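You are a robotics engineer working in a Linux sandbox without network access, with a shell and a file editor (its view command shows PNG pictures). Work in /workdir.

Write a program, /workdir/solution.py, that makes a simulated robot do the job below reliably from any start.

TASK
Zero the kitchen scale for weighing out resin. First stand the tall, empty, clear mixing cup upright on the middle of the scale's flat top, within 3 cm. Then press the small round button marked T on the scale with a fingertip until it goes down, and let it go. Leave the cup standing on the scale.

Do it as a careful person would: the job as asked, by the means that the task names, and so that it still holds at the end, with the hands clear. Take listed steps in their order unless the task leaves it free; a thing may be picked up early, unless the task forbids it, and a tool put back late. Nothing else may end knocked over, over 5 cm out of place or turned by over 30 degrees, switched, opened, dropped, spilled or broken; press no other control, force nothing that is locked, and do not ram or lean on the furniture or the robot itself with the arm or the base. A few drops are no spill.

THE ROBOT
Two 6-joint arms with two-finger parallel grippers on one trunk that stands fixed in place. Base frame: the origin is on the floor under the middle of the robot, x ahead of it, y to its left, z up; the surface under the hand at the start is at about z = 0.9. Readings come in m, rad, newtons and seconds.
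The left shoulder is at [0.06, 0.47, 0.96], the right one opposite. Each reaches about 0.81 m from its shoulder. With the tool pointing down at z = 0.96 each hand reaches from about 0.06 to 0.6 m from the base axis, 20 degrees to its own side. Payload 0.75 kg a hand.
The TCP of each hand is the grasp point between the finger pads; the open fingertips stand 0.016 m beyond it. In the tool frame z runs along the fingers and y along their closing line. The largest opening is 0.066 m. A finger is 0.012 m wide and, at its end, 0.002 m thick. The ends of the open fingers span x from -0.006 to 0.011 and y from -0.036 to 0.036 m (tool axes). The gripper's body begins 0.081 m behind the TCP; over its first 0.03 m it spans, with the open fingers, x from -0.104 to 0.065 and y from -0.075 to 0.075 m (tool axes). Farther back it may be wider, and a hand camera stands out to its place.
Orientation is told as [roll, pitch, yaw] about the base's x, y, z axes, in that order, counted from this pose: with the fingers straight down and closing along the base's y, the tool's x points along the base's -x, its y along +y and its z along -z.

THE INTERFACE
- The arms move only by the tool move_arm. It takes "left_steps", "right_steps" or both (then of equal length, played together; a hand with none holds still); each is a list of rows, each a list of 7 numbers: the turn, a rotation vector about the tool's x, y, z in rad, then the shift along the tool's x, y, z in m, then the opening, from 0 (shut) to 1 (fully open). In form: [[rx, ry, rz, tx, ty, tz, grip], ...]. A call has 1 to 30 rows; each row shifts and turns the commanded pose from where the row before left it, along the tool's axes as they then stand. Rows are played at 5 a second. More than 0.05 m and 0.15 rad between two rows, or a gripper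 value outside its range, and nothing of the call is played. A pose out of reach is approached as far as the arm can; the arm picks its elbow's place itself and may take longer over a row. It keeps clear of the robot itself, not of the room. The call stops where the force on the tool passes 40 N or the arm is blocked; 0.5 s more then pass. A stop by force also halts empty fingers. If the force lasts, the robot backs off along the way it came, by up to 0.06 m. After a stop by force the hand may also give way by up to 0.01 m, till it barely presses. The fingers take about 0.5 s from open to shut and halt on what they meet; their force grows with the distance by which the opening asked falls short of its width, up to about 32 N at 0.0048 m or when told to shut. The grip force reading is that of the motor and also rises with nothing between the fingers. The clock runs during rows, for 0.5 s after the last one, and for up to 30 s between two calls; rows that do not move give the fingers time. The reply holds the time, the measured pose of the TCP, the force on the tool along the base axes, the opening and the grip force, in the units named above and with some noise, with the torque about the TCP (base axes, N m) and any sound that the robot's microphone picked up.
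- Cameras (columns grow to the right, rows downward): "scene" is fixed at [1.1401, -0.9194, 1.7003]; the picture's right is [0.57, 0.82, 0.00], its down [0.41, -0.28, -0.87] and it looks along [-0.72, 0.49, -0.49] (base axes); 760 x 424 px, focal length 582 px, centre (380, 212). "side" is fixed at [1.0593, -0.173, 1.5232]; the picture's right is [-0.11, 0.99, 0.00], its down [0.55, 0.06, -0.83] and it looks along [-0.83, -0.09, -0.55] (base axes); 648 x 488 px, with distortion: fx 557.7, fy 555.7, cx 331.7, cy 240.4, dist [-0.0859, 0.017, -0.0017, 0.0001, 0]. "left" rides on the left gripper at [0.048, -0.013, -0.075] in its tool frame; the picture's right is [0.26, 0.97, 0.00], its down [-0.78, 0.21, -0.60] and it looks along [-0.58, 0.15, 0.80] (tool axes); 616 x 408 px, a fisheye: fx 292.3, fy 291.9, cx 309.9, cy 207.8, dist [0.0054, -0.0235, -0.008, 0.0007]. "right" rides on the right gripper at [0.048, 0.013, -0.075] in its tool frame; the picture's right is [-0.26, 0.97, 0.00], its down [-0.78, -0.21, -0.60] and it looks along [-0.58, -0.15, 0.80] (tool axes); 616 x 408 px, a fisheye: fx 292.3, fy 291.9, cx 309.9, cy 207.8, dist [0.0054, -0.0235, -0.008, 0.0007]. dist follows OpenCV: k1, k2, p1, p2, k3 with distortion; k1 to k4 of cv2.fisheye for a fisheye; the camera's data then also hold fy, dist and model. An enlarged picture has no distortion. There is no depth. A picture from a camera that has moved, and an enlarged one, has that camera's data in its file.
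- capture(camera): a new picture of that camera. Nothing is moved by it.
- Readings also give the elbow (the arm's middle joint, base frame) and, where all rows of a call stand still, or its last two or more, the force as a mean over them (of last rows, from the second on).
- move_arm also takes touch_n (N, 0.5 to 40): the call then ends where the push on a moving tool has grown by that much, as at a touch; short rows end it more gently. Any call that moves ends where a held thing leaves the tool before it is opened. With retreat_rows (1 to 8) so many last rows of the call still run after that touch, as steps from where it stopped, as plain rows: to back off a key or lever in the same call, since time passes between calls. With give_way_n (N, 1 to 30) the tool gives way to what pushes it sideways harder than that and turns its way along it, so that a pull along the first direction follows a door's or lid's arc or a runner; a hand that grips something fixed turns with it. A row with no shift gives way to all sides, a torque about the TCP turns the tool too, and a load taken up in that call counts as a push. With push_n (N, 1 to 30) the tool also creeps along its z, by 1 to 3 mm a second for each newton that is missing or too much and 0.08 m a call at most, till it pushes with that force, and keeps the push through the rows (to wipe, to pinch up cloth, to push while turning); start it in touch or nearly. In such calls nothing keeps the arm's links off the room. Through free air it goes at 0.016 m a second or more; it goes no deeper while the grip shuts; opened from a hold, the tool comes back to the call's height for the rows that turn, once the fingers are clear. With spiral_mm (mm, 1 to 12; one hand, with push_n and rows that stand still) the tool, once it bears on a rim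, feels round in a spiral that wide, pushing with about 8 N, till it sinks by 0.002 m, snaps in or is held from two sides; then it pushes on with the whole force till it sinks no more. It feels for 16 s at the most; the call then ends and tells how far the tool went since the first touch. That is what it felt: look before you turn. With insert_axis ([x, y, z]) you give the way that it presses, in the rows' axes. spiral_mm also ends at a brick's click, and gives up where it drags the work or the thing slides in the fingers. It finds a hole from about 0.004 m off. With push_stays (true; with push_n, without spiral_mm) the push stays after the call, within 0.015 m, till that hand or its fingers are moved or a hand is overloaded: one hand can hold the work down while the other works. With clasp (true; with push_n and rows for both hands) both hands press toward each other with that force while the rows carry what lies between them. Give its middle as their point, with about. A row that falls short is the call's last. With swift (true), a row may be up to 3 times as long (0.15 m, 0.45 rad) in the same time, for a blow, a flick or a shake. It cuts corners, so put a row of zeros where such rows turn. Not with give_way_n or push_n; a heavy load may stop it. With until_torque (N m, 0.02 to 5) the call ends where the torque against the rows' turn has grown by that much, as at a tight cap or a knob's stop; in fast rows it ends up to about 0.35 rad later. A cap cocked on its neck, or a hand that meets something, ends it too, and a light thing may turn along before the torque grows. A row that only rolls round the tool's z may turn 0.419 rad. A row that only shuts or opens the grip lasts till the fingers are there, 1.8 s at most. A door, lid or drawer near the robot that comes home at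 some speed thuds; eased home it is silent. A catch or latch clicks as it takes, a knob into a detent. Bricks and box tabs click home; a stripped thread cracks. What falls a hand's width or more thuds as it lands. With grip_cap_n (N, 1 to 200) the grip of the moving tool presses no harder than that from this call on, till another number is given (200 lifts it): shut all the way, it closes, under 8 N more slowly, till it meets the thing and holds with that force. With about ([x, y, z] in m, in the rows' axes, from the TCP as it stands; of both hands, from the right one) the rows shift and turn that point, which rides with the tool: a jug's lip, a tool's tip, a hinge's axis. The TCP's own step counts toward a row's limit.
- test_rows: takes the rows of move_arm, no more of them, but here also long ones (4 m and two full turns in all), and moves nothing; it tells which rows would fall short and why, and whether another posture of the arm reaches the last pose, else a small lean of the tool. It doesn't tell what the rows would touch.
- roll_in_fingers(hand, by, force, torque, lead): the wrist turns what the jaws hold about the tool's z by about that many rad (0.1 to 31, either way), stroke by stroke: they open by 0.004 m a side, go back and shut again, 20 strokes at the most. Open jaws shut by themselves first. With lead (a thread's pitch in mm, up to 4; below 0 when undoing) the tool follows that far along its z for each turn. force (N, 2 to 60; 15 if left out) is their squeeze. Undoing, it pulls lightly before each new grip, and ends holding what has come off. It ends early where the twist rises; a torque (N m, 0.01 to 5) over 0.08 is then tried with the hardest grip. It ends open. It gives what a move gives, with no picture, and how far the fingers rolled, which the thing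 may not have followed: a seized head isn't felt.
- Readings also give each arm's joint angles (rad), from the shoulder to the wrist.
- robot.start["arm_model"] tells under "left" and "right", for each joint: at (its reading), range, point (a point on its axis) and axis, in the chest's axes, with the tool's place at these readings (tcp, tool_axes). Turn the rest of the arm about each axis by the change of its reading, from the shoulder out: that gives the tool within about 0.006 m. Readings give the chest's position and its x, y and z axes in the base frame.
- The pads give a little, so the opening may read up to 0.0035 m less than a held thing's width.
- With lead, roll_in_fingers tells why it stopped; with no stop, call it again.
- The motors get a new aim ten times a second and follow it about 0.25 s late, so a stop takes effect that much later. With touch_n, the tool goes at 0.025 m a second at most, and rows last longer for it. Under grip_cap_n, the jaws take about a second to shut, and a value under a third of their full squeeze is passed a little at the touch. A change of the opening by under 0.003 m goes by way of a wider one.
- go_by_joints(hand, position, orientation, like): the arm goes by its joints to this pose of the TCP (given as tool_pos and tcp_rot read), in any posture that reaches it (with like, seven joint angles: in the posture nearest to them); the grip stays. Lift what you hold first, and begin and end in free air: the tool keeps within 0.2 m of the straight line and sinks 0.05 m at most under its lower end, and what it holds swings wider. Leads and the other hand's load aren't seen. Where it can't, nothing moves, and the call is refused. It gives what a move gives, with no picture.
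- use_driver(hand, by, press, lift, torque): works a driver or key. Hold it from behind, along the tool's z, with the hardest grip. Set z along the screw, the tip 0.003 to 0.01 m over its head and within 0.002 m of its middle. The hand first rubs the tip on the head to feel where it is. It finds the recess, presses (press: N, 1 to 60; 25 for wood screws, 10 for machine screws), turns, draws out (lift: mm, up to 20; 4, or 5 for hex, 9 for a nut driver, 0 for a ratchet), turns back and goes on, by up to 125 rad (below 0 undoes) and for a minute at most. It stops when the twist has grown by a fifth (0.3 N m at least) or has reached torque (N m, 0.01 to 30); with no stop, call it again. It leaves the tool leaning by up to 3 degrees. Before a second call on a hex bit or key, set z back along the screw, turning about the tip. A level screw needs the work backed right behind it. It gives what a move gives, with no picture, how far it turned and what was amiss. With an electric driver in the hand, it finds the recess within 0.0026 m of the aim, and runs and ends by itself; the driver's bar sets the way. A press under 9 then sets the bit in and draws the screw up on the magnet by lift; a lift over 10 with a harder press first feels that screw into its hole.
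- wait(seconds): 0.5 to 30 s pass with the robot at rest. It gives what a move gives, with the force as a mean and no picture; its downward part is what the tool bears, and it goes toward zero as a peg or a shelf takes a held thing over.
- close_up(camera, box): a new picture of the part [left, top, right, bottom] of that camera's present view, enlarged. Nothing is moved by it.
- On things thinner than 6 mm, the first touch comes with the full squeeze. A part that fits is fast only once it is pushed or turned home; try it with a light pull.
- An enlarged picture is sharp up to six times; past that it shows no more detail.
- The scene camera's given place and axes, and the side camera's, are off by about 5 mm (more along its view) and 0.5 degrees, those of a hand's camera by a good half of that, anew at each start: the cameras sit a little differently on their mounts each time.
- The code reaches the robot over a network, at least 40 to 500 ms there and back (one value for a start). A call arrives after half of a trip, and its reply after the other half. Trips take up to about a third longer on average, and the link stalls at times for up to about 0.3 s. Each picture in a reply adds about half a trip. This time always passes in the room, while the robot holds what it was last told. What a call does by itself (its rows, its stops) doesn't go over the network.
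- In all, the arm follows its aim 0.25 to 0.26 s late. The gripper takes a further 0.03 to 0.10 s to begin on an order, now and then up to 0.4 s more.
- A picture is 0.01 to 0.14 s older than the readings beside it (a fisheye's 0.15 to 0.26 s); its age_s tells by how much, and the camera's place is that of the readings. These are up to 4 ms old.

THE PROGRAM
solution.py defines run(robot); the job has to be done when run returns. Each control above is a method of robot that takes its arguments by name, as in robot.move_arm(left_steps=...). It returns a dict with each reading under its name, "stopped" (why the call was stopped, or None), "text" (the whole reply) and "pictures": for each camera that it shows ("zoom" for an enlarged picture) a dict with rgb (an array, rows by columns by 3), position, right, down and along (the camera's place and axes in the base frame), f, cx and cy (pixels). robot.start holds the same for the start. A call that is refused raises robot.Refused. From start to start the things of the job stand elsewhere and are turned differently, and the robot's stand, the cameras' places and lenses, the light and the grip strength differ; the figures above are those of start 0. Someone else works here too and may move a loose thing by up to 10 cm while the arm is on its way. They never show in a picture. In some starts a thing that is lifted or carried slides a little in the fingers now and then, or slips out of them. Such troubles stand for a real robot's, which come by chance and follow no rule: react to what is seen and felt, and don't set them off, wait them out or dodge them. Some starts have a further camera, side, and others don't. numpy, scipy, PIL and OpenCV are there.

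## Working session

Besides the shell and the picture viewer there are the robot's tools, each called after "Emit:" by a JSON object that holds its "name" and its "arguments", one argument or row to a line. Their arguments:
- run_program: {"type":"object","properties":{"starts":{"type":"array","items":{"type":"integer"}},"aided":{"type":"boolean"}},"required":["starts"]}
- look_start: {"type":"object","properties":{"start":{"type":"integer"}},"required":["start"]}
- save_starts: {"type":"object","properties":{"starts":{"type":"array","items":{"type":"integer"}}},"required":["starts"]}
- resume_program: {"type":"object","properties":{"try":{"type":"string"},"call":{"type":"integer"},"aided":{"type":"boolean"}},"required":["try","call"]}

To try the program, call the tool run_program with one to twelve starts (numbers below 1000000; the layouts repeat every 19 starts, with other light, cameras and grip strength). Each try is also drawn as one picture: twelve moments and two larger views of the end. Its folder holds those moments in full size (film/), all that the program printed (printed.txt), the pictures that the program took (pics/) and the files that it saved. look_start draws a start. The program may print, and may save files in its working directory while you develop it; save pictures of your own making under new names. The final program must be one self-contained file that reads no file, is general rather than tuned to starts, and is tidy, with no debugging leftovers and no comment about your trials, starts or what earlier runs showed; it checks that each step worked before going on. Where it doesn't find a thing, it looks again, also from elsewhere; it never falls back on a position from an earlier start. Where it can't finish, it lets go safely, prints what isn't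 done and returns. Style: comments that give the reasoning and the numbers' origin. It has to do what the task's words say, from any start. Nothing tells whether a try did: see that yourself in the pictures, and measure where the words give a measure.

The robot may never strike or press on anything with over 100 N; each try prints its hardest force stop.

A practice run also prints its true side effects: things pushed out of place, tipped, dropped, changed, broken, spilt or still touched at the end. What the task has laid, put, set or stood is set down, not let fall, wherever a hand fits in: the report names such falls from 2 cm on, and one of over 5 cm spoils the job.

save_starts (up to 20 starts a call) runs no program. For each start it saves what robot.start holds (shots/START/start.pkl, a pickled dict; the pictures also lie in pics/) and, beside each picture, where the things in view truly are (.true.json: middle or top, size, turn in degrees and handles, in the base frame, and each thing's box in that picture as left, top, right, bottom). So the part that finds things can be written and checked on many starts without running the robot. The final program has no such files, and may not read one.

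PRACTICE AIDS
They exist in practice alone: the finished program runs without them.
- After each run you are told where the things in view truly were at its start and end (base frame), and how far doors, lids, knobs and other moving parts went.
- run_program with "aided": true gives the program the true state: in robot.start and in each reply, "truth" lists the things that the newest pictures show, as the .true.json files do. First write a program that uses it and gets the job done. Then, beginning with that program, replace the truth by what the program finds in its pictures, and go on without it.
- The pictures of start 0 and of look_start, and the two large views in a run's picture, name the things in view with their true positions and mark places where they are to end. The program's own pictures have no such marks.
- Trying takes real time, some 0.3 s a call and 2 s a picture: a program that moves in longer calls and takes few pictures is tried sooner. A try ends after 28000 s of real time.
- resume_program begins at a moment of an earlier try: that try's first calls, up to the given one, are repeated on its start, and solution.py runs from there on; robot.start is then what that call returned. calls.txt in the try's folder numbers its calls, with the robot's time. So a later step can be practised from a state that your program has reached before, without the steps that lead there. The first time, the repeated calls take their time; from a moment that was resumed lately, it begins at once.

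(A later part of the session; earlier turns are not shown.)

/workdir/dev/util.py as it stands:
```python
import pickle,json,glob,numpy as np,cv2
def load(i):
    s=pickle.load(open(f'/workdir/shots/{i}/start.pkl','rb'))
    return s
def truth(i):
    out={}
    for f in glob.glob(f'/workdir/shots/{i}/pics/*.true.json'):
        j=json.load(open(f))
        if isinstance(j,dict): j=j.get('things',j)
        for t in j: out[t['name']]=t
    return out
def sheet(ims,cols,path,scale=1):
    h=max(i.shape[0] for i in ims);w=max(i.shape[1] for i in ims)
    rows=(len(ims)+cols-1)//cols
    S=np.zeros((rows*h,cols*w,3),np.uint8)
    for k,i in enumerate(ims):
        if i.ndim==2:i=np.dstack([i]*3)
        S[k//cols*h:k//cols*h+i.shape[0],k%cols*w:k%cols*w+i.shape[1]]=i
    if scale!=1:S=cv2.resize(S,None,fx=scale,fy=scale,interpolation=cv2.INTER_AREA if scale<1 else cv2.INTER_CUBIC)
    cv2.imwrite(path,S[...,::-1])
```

View /workdir/dev/side.png

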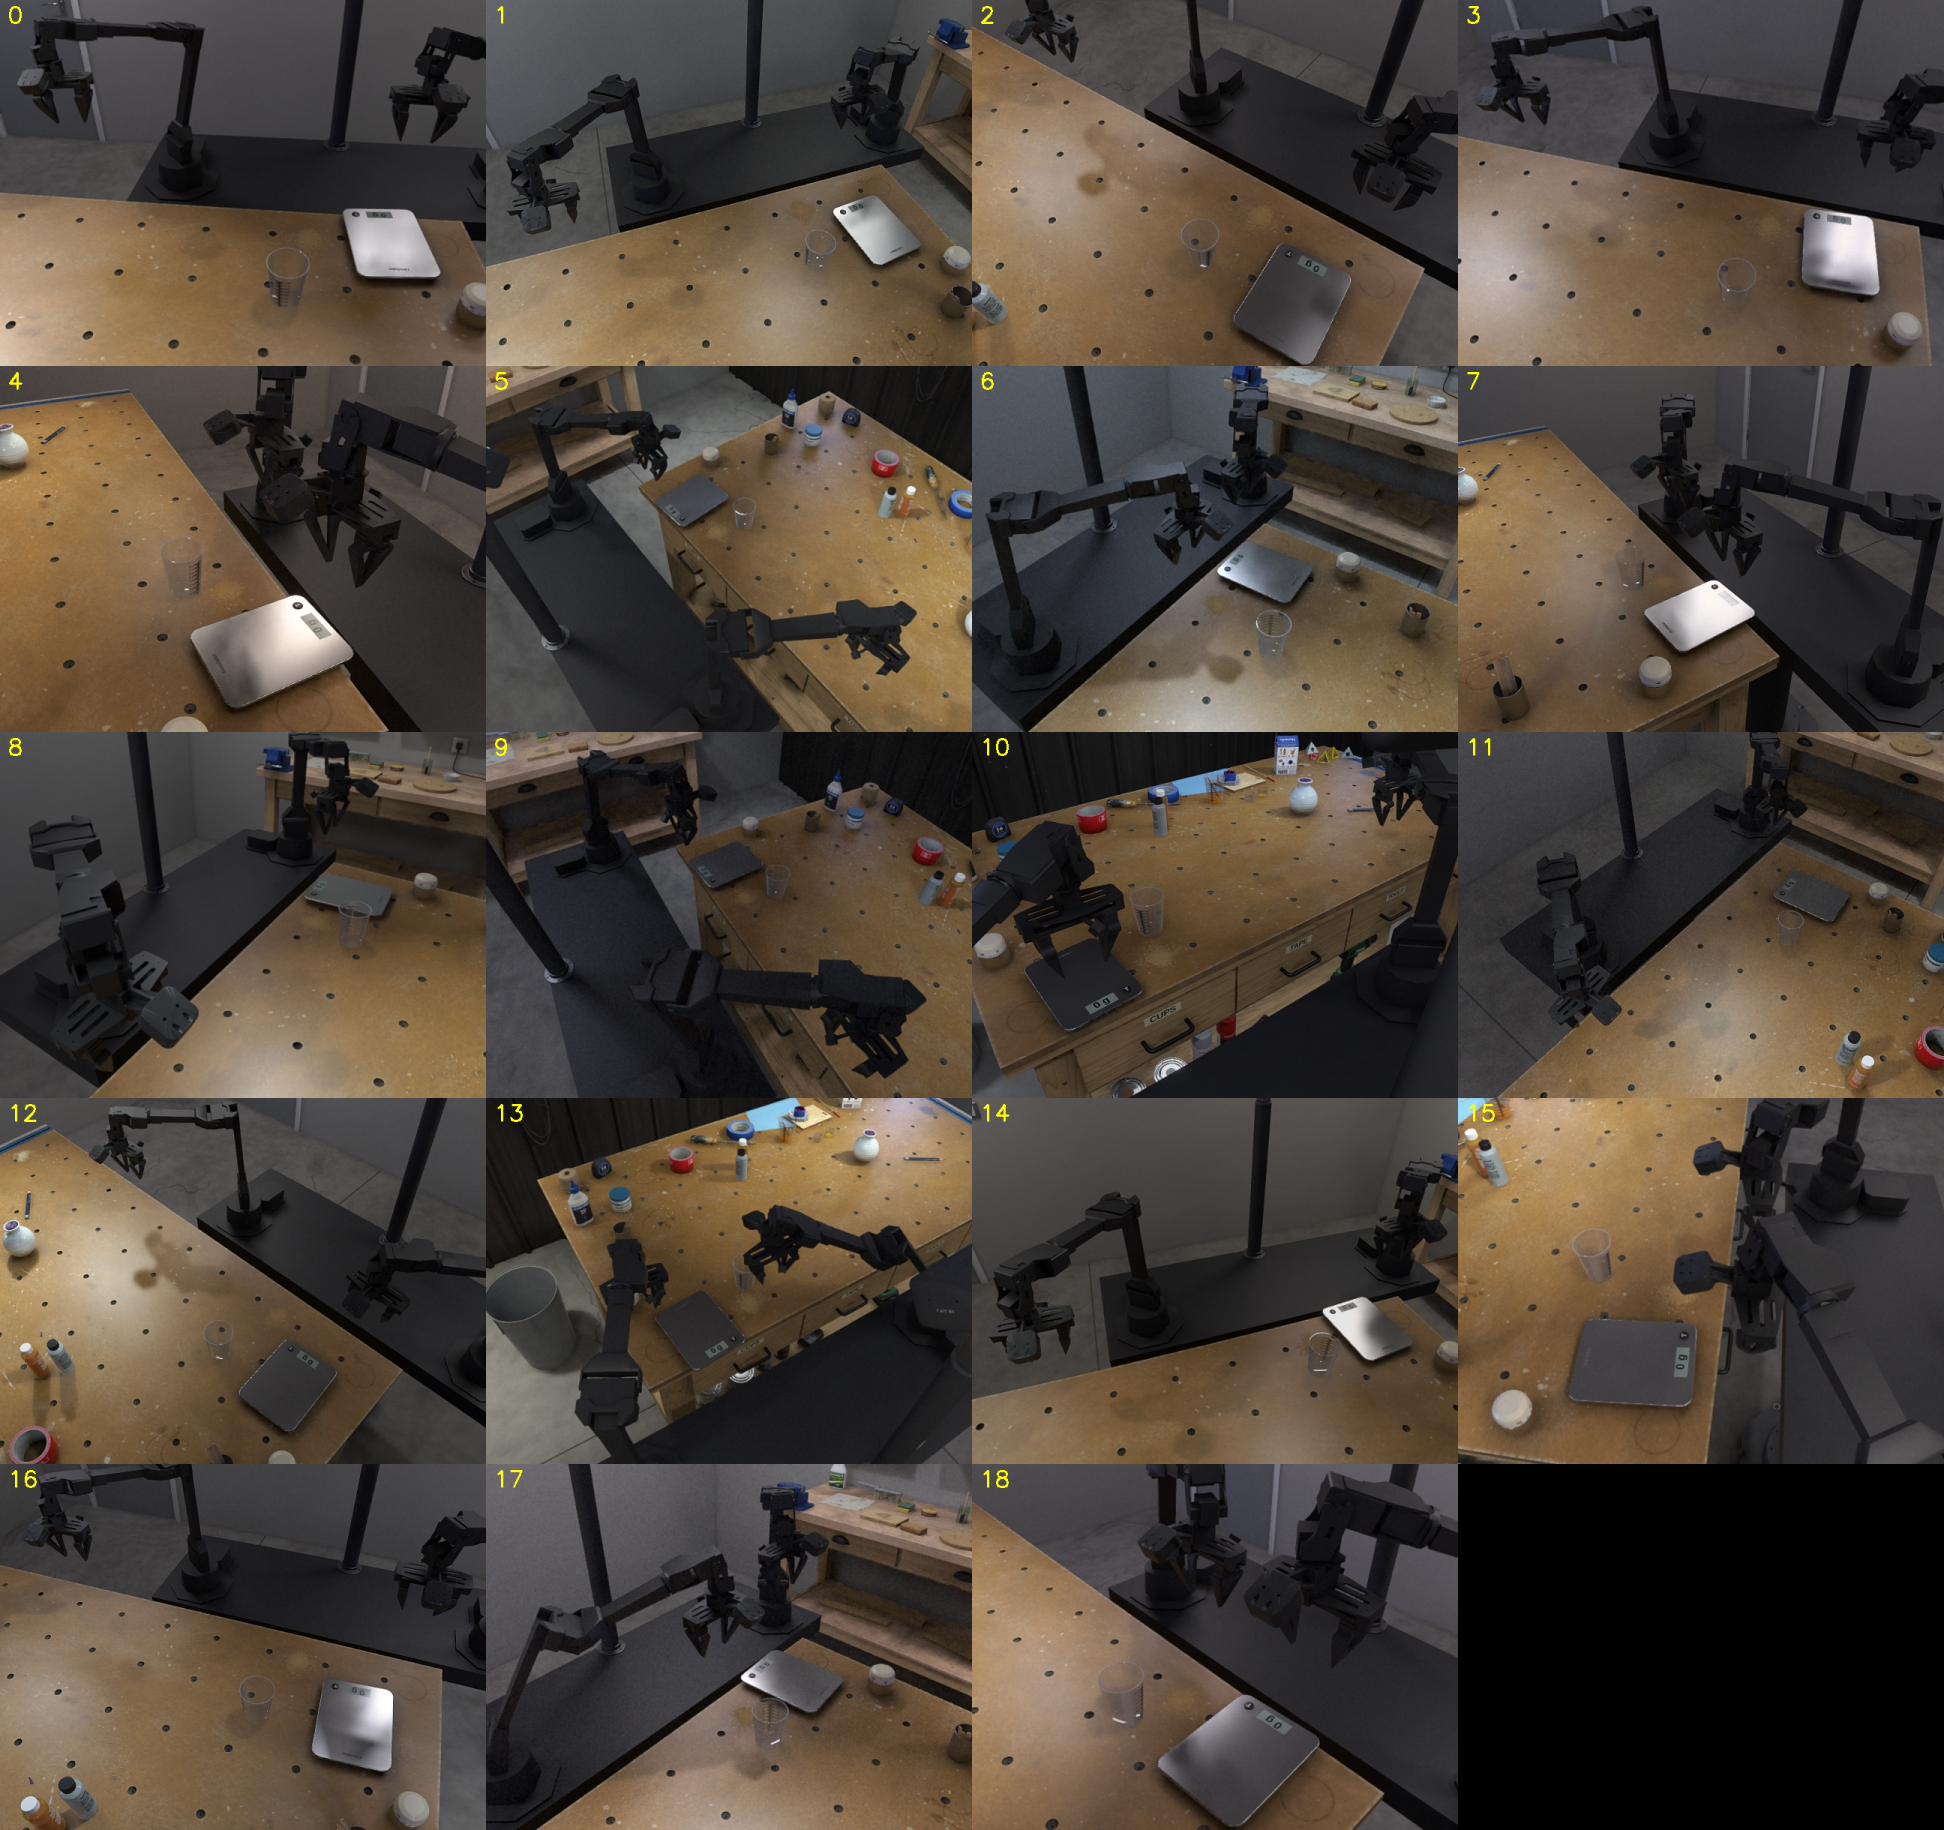

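View /workdir/dev/left.png

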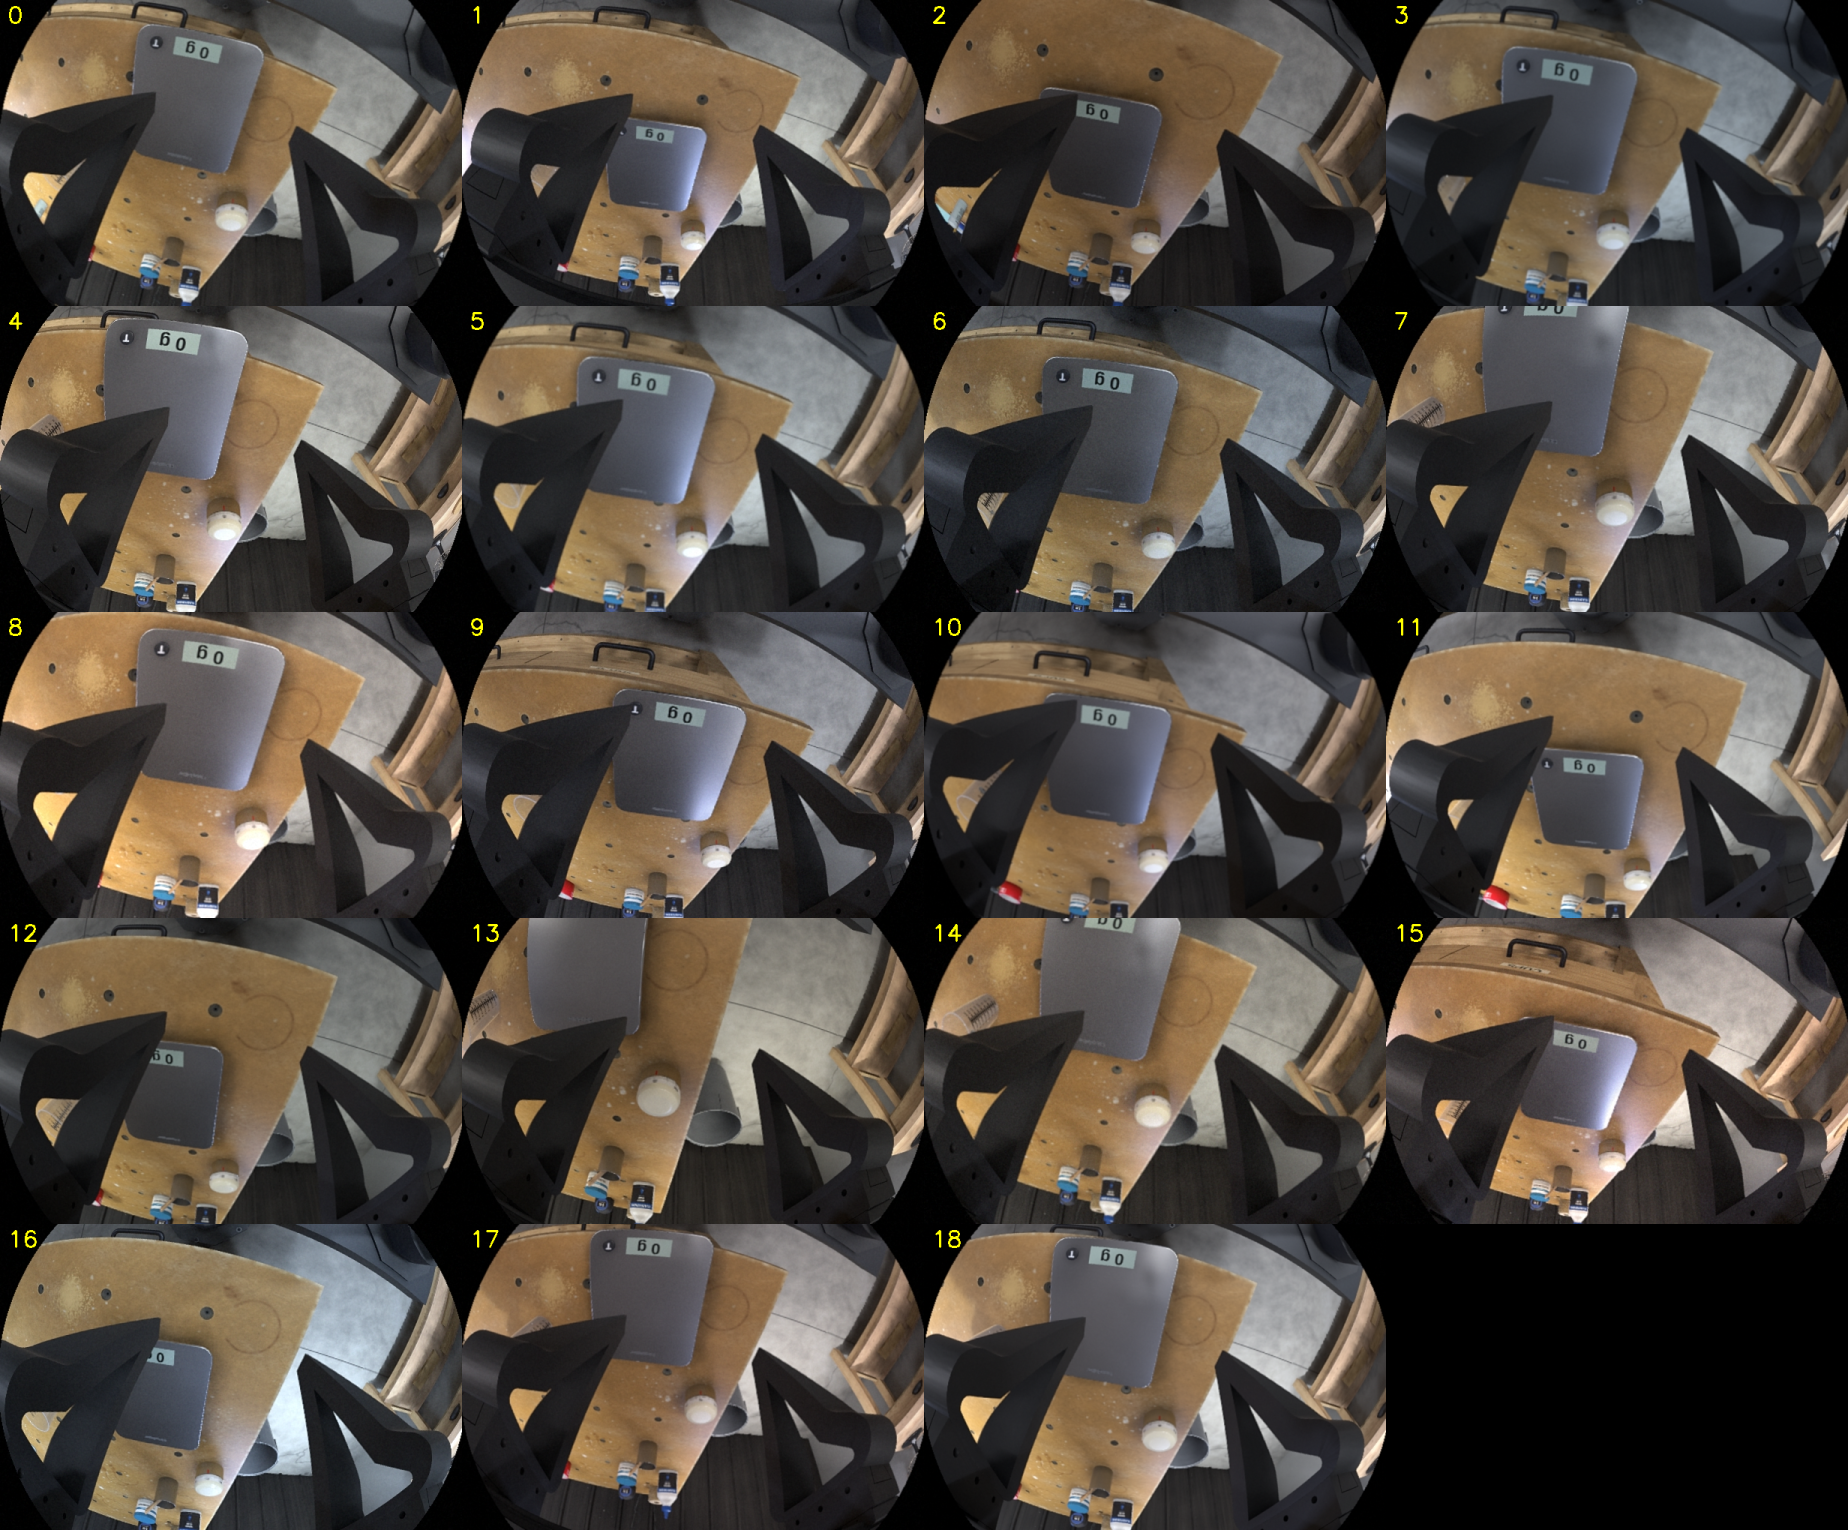

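```bash
cd /workdir; cat > solution.py <<'E'
import numpy as np, pickle, time
from scipy.spatial.transform import Rotation as Rot
R0=np.diag([-1.,1,-1])
def pose(r,h): return np.array(r[h+'_tool_pos']), Rot.from_euler('xyz',r[h+'_tcp_rot']).as_matrix()@R0
def rows(p,R,p1,R1,g,step=0.03,turn=0.12):
    rv=Rot.from_matrix(R.T@R1).as_rotvec()
    n=int(max(1,np.ceil(np.linalg.norm(p1-p)/step),np.ceil(np.linalg.norm(rv)/turn)))
    out=[]
    for i in range(n):
        Ri=R@Rot.from_rotvec(rv*i/n).as_matrix()
        out.append([*map(float,rv/n),*map(float,Ri.T@(p1-p)/n),g])
    return out
def ori(yaw,tilt,roll=0): return Rot.from_euler('z',yaw).as_matrix()@Rot.from_euler('x',roll).as_matrix()@Rot.from_euler('y',-tilt).as_matrix()@R0
def run(robot):
    log=[('start',robot.start)]
    def L(n,r):
        log.append((n,r)); print('==',n,list(r.get('pictures',{})),r.get('time_s'),r.get('right_tool_pos'),r.get('right_tcp_rot'),r.get('right_force'),r.get('stopped')); return r
    T={t['name']:t for t in robot.start['truth']} if isinstance(robot.start['truth'],list) else None
    print(robot.start['truth']); print([a for a in dir(robot) if a[0]!='_'])
    r=L('zoom',robot.close_up(camera='scene',box=[460,215,620,345])); print(r['text']); print({k:(v if k!='rgb' else v.shape) for k,v in r['pictures']['zoom'].items()}, list(r))
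    r=L('zoom',robot.close_up(camera='side',box=[325,320,445,420]))
    r=L('zoom',robot.close_up(camera='left',box=[160,10,370,240])); print({k:(v if k!='rgb' else v.shape) for k,v in r['pictures']['zoom'].items()})
    for i in range(3):
        r=L('zero',robot.move_arm(right_steps=[[0,0,0,0,0,0,1]]))
    print(r['text'])
    p,R=pose(robot.start,'right')
    cup=np.array([0.529,-0.157,0.995]); yaw=np.arctan2(cup[1]+.47,cup[0]-.06)
    R1=ori(yaw,np.radians(35))
    p1=cup-R1[:,2]*0.13+R1[:,1]*0.0
    t=robot.test_rows(right_steps=rows(p,R,p1,R1,1)); print(t)
    r=L('go',robot.move_arm(right_steps=rows(p,R,p1,R1,1))); print(p1,Rot.from_matrix(R1@R0).as_euler('xyz')); p,R=p1,R1
    for i in range(2):
        r=L('zero',robot.move_arm(right_steps=[[0,0,0,0,0,0,1]]))
    r=L('cap',robot.capture(camera='right')); print(r['text'],list(r))
    for side in (1,-1):
        p1=cup-R1[:,2]*0.06+R1[:,1]*0.035*side+[0,0,0.005]
        r=L('go',robot.move_arm(right_steps=rows(p,R,p1,R1,1))); print(p1); p=p1
        L('cap',robot.capture(camera='right'))
    L('cap',robot.capture(camera='side'))
    r=L('zoom',robot.close_up(camera='side',box=[200,150,460,420]))
    r=L('zoom',robot.close_up(camera='scene',box=[380,170,580,340]))
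    r=L('shut',robot.move_arm(right_steps=[[0,0,0,0,0,0,0]],left_steps=[[0,0,0,0,0,0,0]])); print(r['text'])
    L('cap',robot.capture(camera='right'));L('cap',robot.capture(camera='left'))
    r=L('zoom',robot.close_up(camera='side',box=[200,150,460,420]))
    r=L('zoom',robot.close_up(camera='scene',box=[380,170,580,340]))
    t=robot.test_rows(right_steps=[[0,0,0,0,0,0.1,1],[0,0,0,-0.3,0,0,1]]); print(t)
    t0=time.process_time(); a=np.random.rand(1000,1000); a@a; print('mm',time.process_time()-t0)
    pickle.dump(log,open('log.pkl','wb'))
E
```

```text
(no output)
```

Emit:
{"name": "run_program", "arguments": {
  "starts": [0],
  "aided": true
}}

```text
start 0: the program ran to its end; ended at 23 s after 24 calls; force stops 0; side effects: none; picture: runs/002_start0/film.png
truly, at the start (base frame, m): mixing cup middle [0.529, -0.157, 0.947], turned 123.0 degrees; kitchen scale pan top [0.38, 0.061, 0.918], turned -86.0 degrees; kitchen scale tare button middle [0.28, -0.001, 0.919], slid to -0.0 (shut 0.0, open 0.002); kitchen scale middle [0.362, 0.06, 0.909], turned -86.0 degrees; dial middle [0.542, 0.19, 0.948], turned to 0.0 degrees (shut 0.0, open 355.0); kitchen timer middle [0.542, 0.19, 0.917], turned -75.0 degrees
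truly, at the end (base frame, m): mixing cup middle [0.529, -0.157, 0.947], turned 123.0 degrees; kitchen scale pan top [0.38, 0.061, 0.918], turned -86.0 degrees; kitchen scale tare button middle [0.28, -0.001, 0.919], slid to -0.0 (shut 0.0, open 0.002); kitchen scale middle [0.362, 0.06, 0.909], turned -86.0 degrees; cups drawer middle [0.464, -0.066, 0.746], slid to 0.0 (shut 0.0, open 0.33); dial middle [0.542, 0.19, 0.948], turned to 0.0 degrees (shut 0.0, open 355.0); kitchen timer middle [0.542, 0.19, 0.917], turned -75.0 degrees; tape drawer middle [0.463, -0.461, 0.746], slid to 0.0 (shut 0.0, open 0.33); stirring stick middle [0.768, 0.089, 0.955], turned -95.0 degrees; bottle cap middle [0.872, -0.407, 1.015], turned -50.0 degrees; stirring stick middle [0.778, 0.09, 0.951], turned -95.0 degrees; stirring stick middle [0.788, 0.088, 0.954], turned -94.0 degrees; resin bottle middle [0.872, -0.407, 0.96], turned -50.0 degrees; stick tin middle [0.78, 0.1, 0.934], turned -90.0 degrees
truly, parts that move: kitchen scale tare button slides from 0 (shut) to 2 (open) mm: -0 at the start, -0 to -0 on the way, -0 at the end; dial turns from 0 (shut) to 355 (open) degrees: 0 at the start, 0 to 0 on the way, 0 at the end; cups drawer slides from 0 (shut) to 330 (open) mm: 0 at the start, 0 to 0 on the way, 0 at the end; tape drawer slides from 0 (shut) to 330 (open) mm: 0 at the start, 0 to 0 on the way, 0 at the end
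 ['zoom'] None None None None None
{'stopped': None, 'text': 'right hand would fall short: row 2 (row 2: the arm is stretched; short by 0.196 m and 0.0 rad; no clear posture reaches the last pose from here)', 'right hand would fall short': 'row 2 (row 2: the arm is stretched; short by 0.196 m and 0.0 rad; no clear posture reaches the last pose from here)', 'truth': [{'name': 'mixing cup', 'centre': [0.529, -0.157, 0.947], 'size': [0.074, 0.073, 0.095], 'yaw': 123.0, 'tilt': 0, 'foot_top_z': [0.9, 0.995]}, {'name': 'kitchen scale pan', 'top': [0.38, 0.061, 0.918], 'size': [0.146, 0.14], 'yaw': -86.0}, {'name': 'kitchen scale tare button', 'centre': [0.28, -0.001, 0.919], 'handles': [[0.28, -0.001, 0.921]], 'moves': 'slides', 'axis': [0.0, 0.0, -1.0], 'now': -0.0, 'shut_open': [0.0, 0.002]}, {'name': 'kitchen scale', 'centre': [0.362, 0.06, 0.909], 'size': [0.17, 0.22, 0.018], 'yaw': -86.0, 'tilt': 0, 'foot_top_z': [0.9, 0.918]}, {'name': 'cups drawer', 'centre': [0.464, -0.066, 0.746], 'handles': [[0.243, -0.066, 0.76]], 'moves': 'slides', 'axis': [-1.0, 0.0, 0.0], 'now': 0.0, 'shut_open': [0.0, 0.33]}, {'name': 'dial', 'centre': [0.542, 0.19, 0.948], 'moves': 'turns', 'axis': [0.0, 0.0, -1.0], 'pivot': [0.542, 0.19, 0.939], 'now': 0.0, 'shut_open': [0.0, 355.0]}, {'name': 'kitchen timer', 'centre': [0.542, 0.19, 0.917], 'size': [0.062, 0.062, 0.034], 'yaw': -75.0, 'tilt': 0, 'foot_top_z': [0.9, 0.934]}, {'name': 'tape drawer', 'centre': [0.463, -0.461, 0.746], 'handles': [[0.243, -0.461, 0.76]], 'moves': 'slides', 'axis': [-1.0, 0.0, 0.0], 'now': 0.0, 'shut_open': [0.0, 0.33]}, {'name': 'stirring stick', 'centre': [0.768, 0.089, 0.955], 'size': [0.114, 0.01, 0.002], 'yaw': -95.0, 'tilt': 63, 'foot_top_z': [0.904, 1.005]}, {'name': 'bottle cap', 'centre': [0.872, -0.407,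 1.015], 'size': [0.027, 0.027, 0.016], 'yaw': -50.0, 'tilt': 0, 'foot_top_z': [1.007, 1.023]}, {'name': 'stirring stick', 'centre': [0.778, 0.09, 0.951], 'size': [0.114, 0.01, 0.002], 'yaw': -95.0, 'tilt': 55, 'foot_top_z': [0.904, 0.999]}, {'name': 'stirring stick', 'centre': [0.788, 0.088, 0.954], 'size': [0.114, 0.01, 0.002], 'yaw': -94.0, 'tilt': 60, 'foot_top_z': [0.904, 1.003]}, {'name': 'resin bottle', 'centre': [0.872, -0.407, 0.96], 'size': [0.042, 0.042, 0.12], 'yaw': -50.0, 'tilt': 0, 'foot_top_z': [0.9, 1.019]}, {'name': 'stick tin', 'centre': [0.78, 0.1, 0.934], 'size': [0.054, 0.054, 0.068], 'yaw': -90.0, 'tilt': 0, 'foot_top_z': [0.9, 0.968]}], 'pictures': {}}
mm 0.044145396
```

```bash
cd /workdir/runs/002_start0; ls . pics film; cut -c1-700 printed.txt; cat calls.txt | cut -c1-200
```

```text
.:
calls.txt
film
film.png
log.pkl
pics
printed.txt
solution.py

film:
00_0s.png
01_0s.png
02_5s.png
03_5s.png
04_11s.png
05_11s.png
06_16s.png
07_16s.png
08_22s.png
09_22s.png
10_23s.png
11_23s.png

pics:
000_left.json
000_left.png
000_right.json
000_right.png
000_scene.json
000_scene.png
000_side.json
000_side.png
001_zoom.json
001_zoom.png
002_zoom.json
002_zoom.png
003_zoom.json
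003_zoom.png
013_right.json
013_right.png
015_right.json
015_right.png
018_right.json
018_right.png
019_side.json
019_side.png
020_zoom.json
020_zoom.png
021_zoom.json
021_zoom.png
023_right.json
023_right.png
024_left.json
024_left.png
025_zoom.json
025_zoom.png
027_zoom.json
027_zoom.png
[{'name': 'mixing cup', 'centre': [0.529, -0.157, 0.947], 'size': [0.074, 0.073, 0.095], 'yaw': 123.0, 'tilt': 0, 'foot_top_z': [0.9, 0.995]}, {'name': 'kitchen scale pan', 'top': [0.38, 0.061, 0.918], 'size': [0.146, 0.14], 'yaw': -86.0}, {'name': 'kitchen scale tare button', 'centre': [0.28, -0.001, 0.919], 'handles': [[0.28, -0.001, 0.921]], 'moves': 'slides', 'axis': [0.0, 0.0, -1.0], 'now': -0.0, 'shut_open': [0.0, 0.002]}, {'name': 'kitchen scale', 'centre': [0.362, 0.06, 0.909], 'size': [0.17, 0.22, 0.018], 'yaw': -86.0, 'tilt': 0, 'foot_top_z': [0.9, 0.918]}, {'name': 'dial', 'centre': [0.542, 0.19, 0.948], 'moves': 'turns', 'axis': [0.0, 0.0, -1.0], 'pivot': [0.542, 0.19, 0.939], 'n
['Refused', 'start']
== zoom ['zoom'] None None None None None
3.26 times; it has an f, cx and cy of its own
{'position': array([ 1.1401, -0.9194,  1.7003]), 'right': array([0.568, 0.823, 0.   ]), 'down': array([ 0.4056, -0.2799, -0.8701]), 'along': array([-0.7161,  0.4942, -0.4928]), 'f': 1899.7, 'cx': -141.8, 'cy': -9.8, 'age_s': 0.092, 'rgb': (424, 760, 3)} ['stopped', 'text', '3.26 times; it has an f, cx and cy of its own', 'truth', 'pictures']
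== zoom ['zoom'] None None None None None
== zoom ['zoom'] None None None None None
{'position': array([0.2183, 0.1011, 1.1945]), 'right': array([-0.2543,  0.967 ,  0.0099]), 'down': array([0.7788, 0.1987, 0.595 ]), 'along': array([ 0.5735,  0.1591, -0.8037]), 'f': 587.9, 'cx': 440.5, 'cy': 544.3, 'age_s': 0.18, 'rgb': (616, 616, 3)}
== zero [] 2.8 [0.242, -0.6686, 1.1221] [0.023, 0.018, 0.0] [0.5, 0.9, 0.7] None
== zero [] 3.9 [0.242, -0.6687, 1.1221] [0.021, 0.017, 0.0] [1.3, 0.1, 0.3] None
== zero [] 5.0 [0.242, -0.6687, 1.1221] [0.021, 0.017, -0.002] [0.2, 0.3, 0.1] None
time_s: 5.0
left_tool_pos: [0.2668, 0.1139, 1.1202]
left_tcp_rot: [0.009, 0.005, -0.002]
left_force: [-1.8, 4.3, -3.0]
left_mean force: [-2.27, 3.09, -3.21]
left_torque: [-0.14, -0.15, 0.05]
left_width: 0.066
left_grip_force: 0.1
left_joint angles: [1.044, 0.225, 0.0, 1.073, 0.002, 1.855, 1.042]
left_elbow: [0.1231, 0.3621, 1.239]
right_tool_pos: [0.242, -0.6687, 1.1221]
right_tcp_rot: [0.021, 0.017, -0.002]
right_force: [0.2, 0.3, 0.1]
right_mean force: [0.57, 0.37, 0.61]
right_torque: [0.09, 0.21, -0.05]
right_width: 0.066
right_grip_force: 0.0
right_joint angles: [-0.831, -0.26, 0.0, 1.642, 0.002, 1.789, -0.831]
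right_elbow: [0.047, -0.455, 1.2649]
right joints allow a turn about the tool's z of: [3.84, -2.094]
chest position: [0.0001, 0.0002, 0.9599]
chest axes: [[1.0, 0.0, 0.0], [0.0, 1.0, 0.0], [0.0, 0.0, 1.0]]
{'stopped': None, 'text': 'every row is in reach', 'every row is in reach': '', 'truth': [{'name': 'mixing cup', 'centre': [0.529, -0.157, 0.947], 'size': [0.074, 0.073, 0.095], 'yaw': 123.0, 'tilt': 0, 'foot_top_z': [0.9, 0.995]}, {'name': 'kitchen scale pan', 'top': [0.38, 0.061, 0.918], 'size': [0.146, 0.14], 'yaw': -86.0}, {'name': 'kitchen scale tare button', 'centre': [0.28, -0.001, 0.919], 'handles': [[0.28, -0.001, 0.921]], 'moves': 'slides', 'axis': [0.0, 0.0, -1.0], 'now': -0.0, 'shut_open': [0.0, 0.002]}, {'name': 'kitchen scale', 'centre': [0.362, 0.06, 0.909], 'size': [0.17, 0.22, 0.018], 'yaw': -86.0, 'tilt': 0, 'foot_top_z': [0.9, 0.918]}, {'name': 'dial', 'centre': [0.542, 0.
== go [] 9.8 [0.4667, -0.2034, 1.097] [-0.016, -0.586, 0.595] [-11.4, -8.9, -6.9] None
[ 0.46697857 -0.1983917   1.10148977] [ 0.         -0.61086524  0.58849449]
== zero [] 11.0 [0.4681, -0.201, 1.098] [-0.017, -0.595, 0.597] [-8.1, -6.1, -2.7] None
== zero [] 12.1 [0.4682, -0.2008, 1.0981] [-0.017, -0.595, 0.597] [-7.2, -6.9, -2.3] None
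== cap ['right'] None None None None None
taken ['stopped', 'text', 'taken', 'truth', 'pictures']
== go [] 14.2 [0.4791, -0.1488, 1.0428] [-0.017, -0.59, 0.595] [-12.2, -11.0, -4.1] None
[ 0.4809459  -0.14699165  1.04914912]
== cap ['right'] None None None None None
== go [] 16.3 [0.5174, -0.2039, 1.0437] [-0.016, -0.595, 0.597] [-9.4, -3.8, -2.3] None
[ 0.51980356 -0.20521607  1.04914912]
== cap ['right'] None None None None None
== cap ['side'] None None None None None
== zoom ['zoom'] None None None None None
== zoom ['zoom'] None None None None None
== shut [] 20.3 [0.5184, -0.2048, 1.0437] [-0.014, -0.597, 0.595] [-3.1, -0.9, 1.8] None
time_s: 20.3
left_tool_pos: [0.2668, 0.1141, 1.1203]
left_tcp_rot: [0.009, 0.007, 0.0]
left_force: [3.9, -4.9, 5.9]
left_mean force: [2.83, -4.77, 4.54]
left_torque: [0.16, 0.06, -0.03]
left_width: 0.0
left_grip_force: 24.9
left_joint angles: [1.044, 0.225, 0.0, 1.072, 0.002, 1.855, 1.042]
left_elbow: [0.1231, 0.3621, 1.239]
right_tool_pos: [0.5184, -0.2048, 1.0437]
right_tcp_rot: [-0.014, -0.597, 0.595]
right_force: [-3.1, -0.9, 1.8]
right_mean force: [-3.83, -1.8, 0.38]
right_torque: [-0.08, 0.22, -0.01]
right_width: 0.0
right_grip_force: 24.8
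right_joint angles: [0.513, 0.206, 0.0, 1.475, 0.042, 0.867, -0.096]
right_elbow: [0.164, -0.4109, 1.242]
left joints allow a turn about the tool's z of: [4.014, -1.92]
right joints allow a turn about the tool's z of: [3.142, -2.967]
chest position: [0.0001, 0.0002, 0.9599]
chest axes: [[1.0, 0.0, 0.0], [0.0, 1.0, 0.0], [0.0, 0.0, 1.0]]
== cap ['right'] None None None None None
== cap ['left'] None None None None None
== zoom ['zoom'] None None None None None
== zoom ['zoom'] None None None None None
{'stopped': None, 'text': 'right hand would fall short: row 2 (row 2: the arm is stretched; short by 0.196 m and 0.0 rad; no clear posture reaches the last pose from here)', 'right hand would fall short': 'row 2 (row 2: the arm is stretched; short by 0.196 m and 0.0 rad; no clear posture reaches the last pose from here)', 'truth': [{'name': 'mixing cup', 'centre': [0.529, -0.157, 0.947], 'size': [0.074, 0.073, 0.095], 'yaw': 123.0, 'tilt': 0, 'foot_top_z': [0.9, 0.995]}, {'name': 'kitchen scale pan', 'top': [0.38, 0.061, 0.918], 'size': [0.146, 0.14], 'yaw': -86.0}, {'name': 'kitchen scale tare button', 'centre': [0.28, -0.001, 0.919], 'handles': [[0.28, -0.001, 0.921]], 'moves': 'slides', '
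mm 0.044145396
1 0.2 s close_up
2 0.8 s close_up
3 1.4 s close_up
4 2.8 s move_arm
5 3.9 s move_arm
6 5.0 s move_arm
7 5.3 s test_rows
8 9.8 s move_arm
9 11.0 s move_arm
10 12.1 s move_arm
11 12.5 s capture
12 14.2 s move_arm
13 14.6 s capture
14 16.3 s move_arm
15 16.7 s capture
16 17.3 s capture
17 17.9 s close_up
18 18.6 s close_up
19 20.3 s move_arm
20 20.7 s capture
21 21.3 s capture
22 21.9 s close_up
23 22.4 s close_up
24 23.0 s test_rows
```

View /workdir/runs/002_start0/film.png

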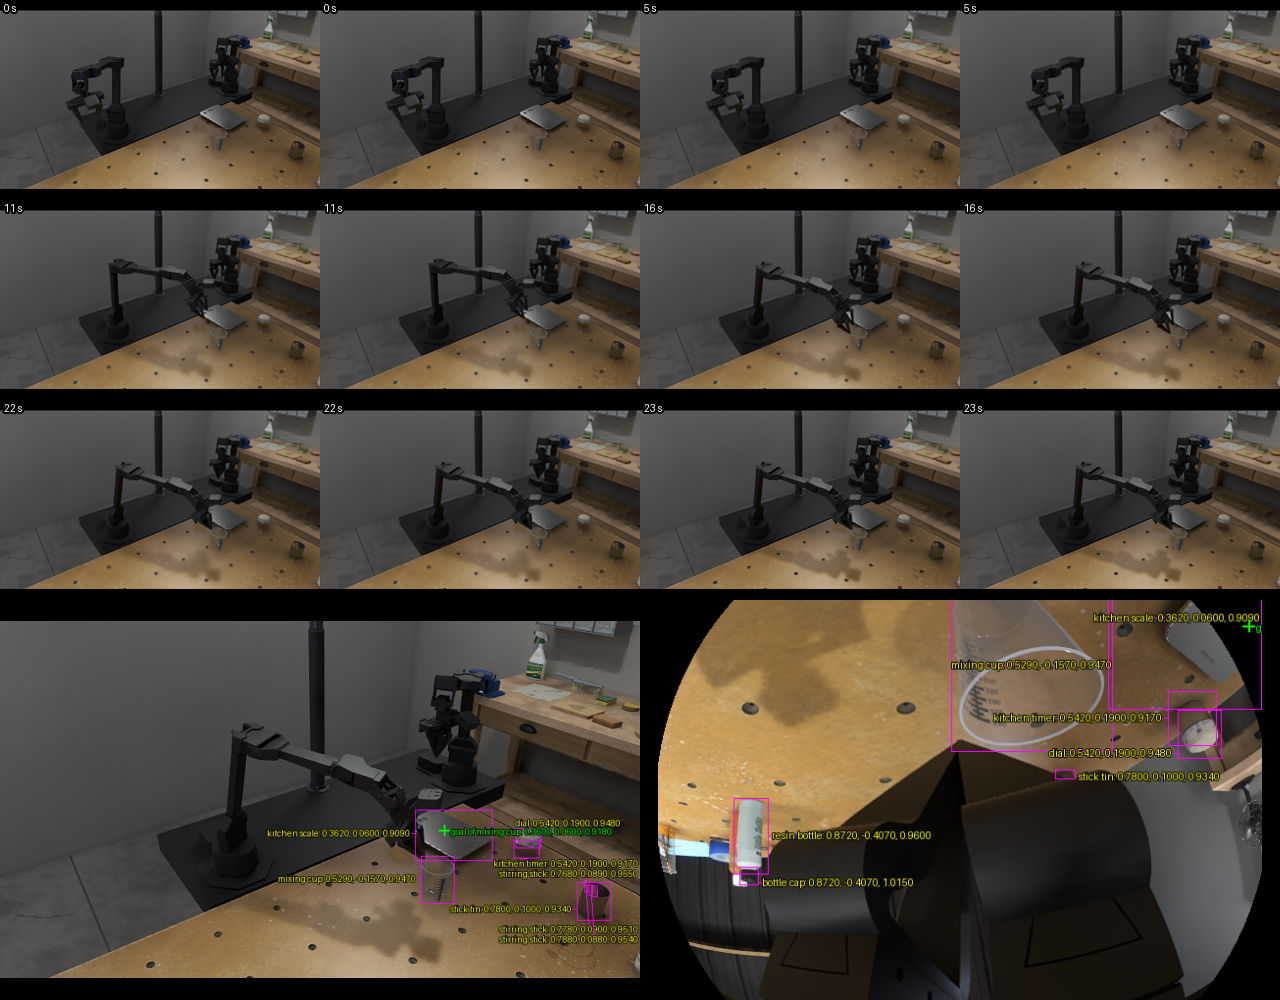

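```bash
cd /workdir/dev; cat >> util.py <<'E'
def rd(p): return cv2.imread(p)[...,::-1].copy()
E
python3 -c "
from util import *
d='/workdir/runs/002_start0/pics/'
sheet([rd(d+n+'.png') for n in ['001_zoom','002_zoom','003_zoom','013_right','015_right','018_right','020_zoom','025_zoom','024_left']],3,'a.png',0.85)"
```

```text
(no output)
```

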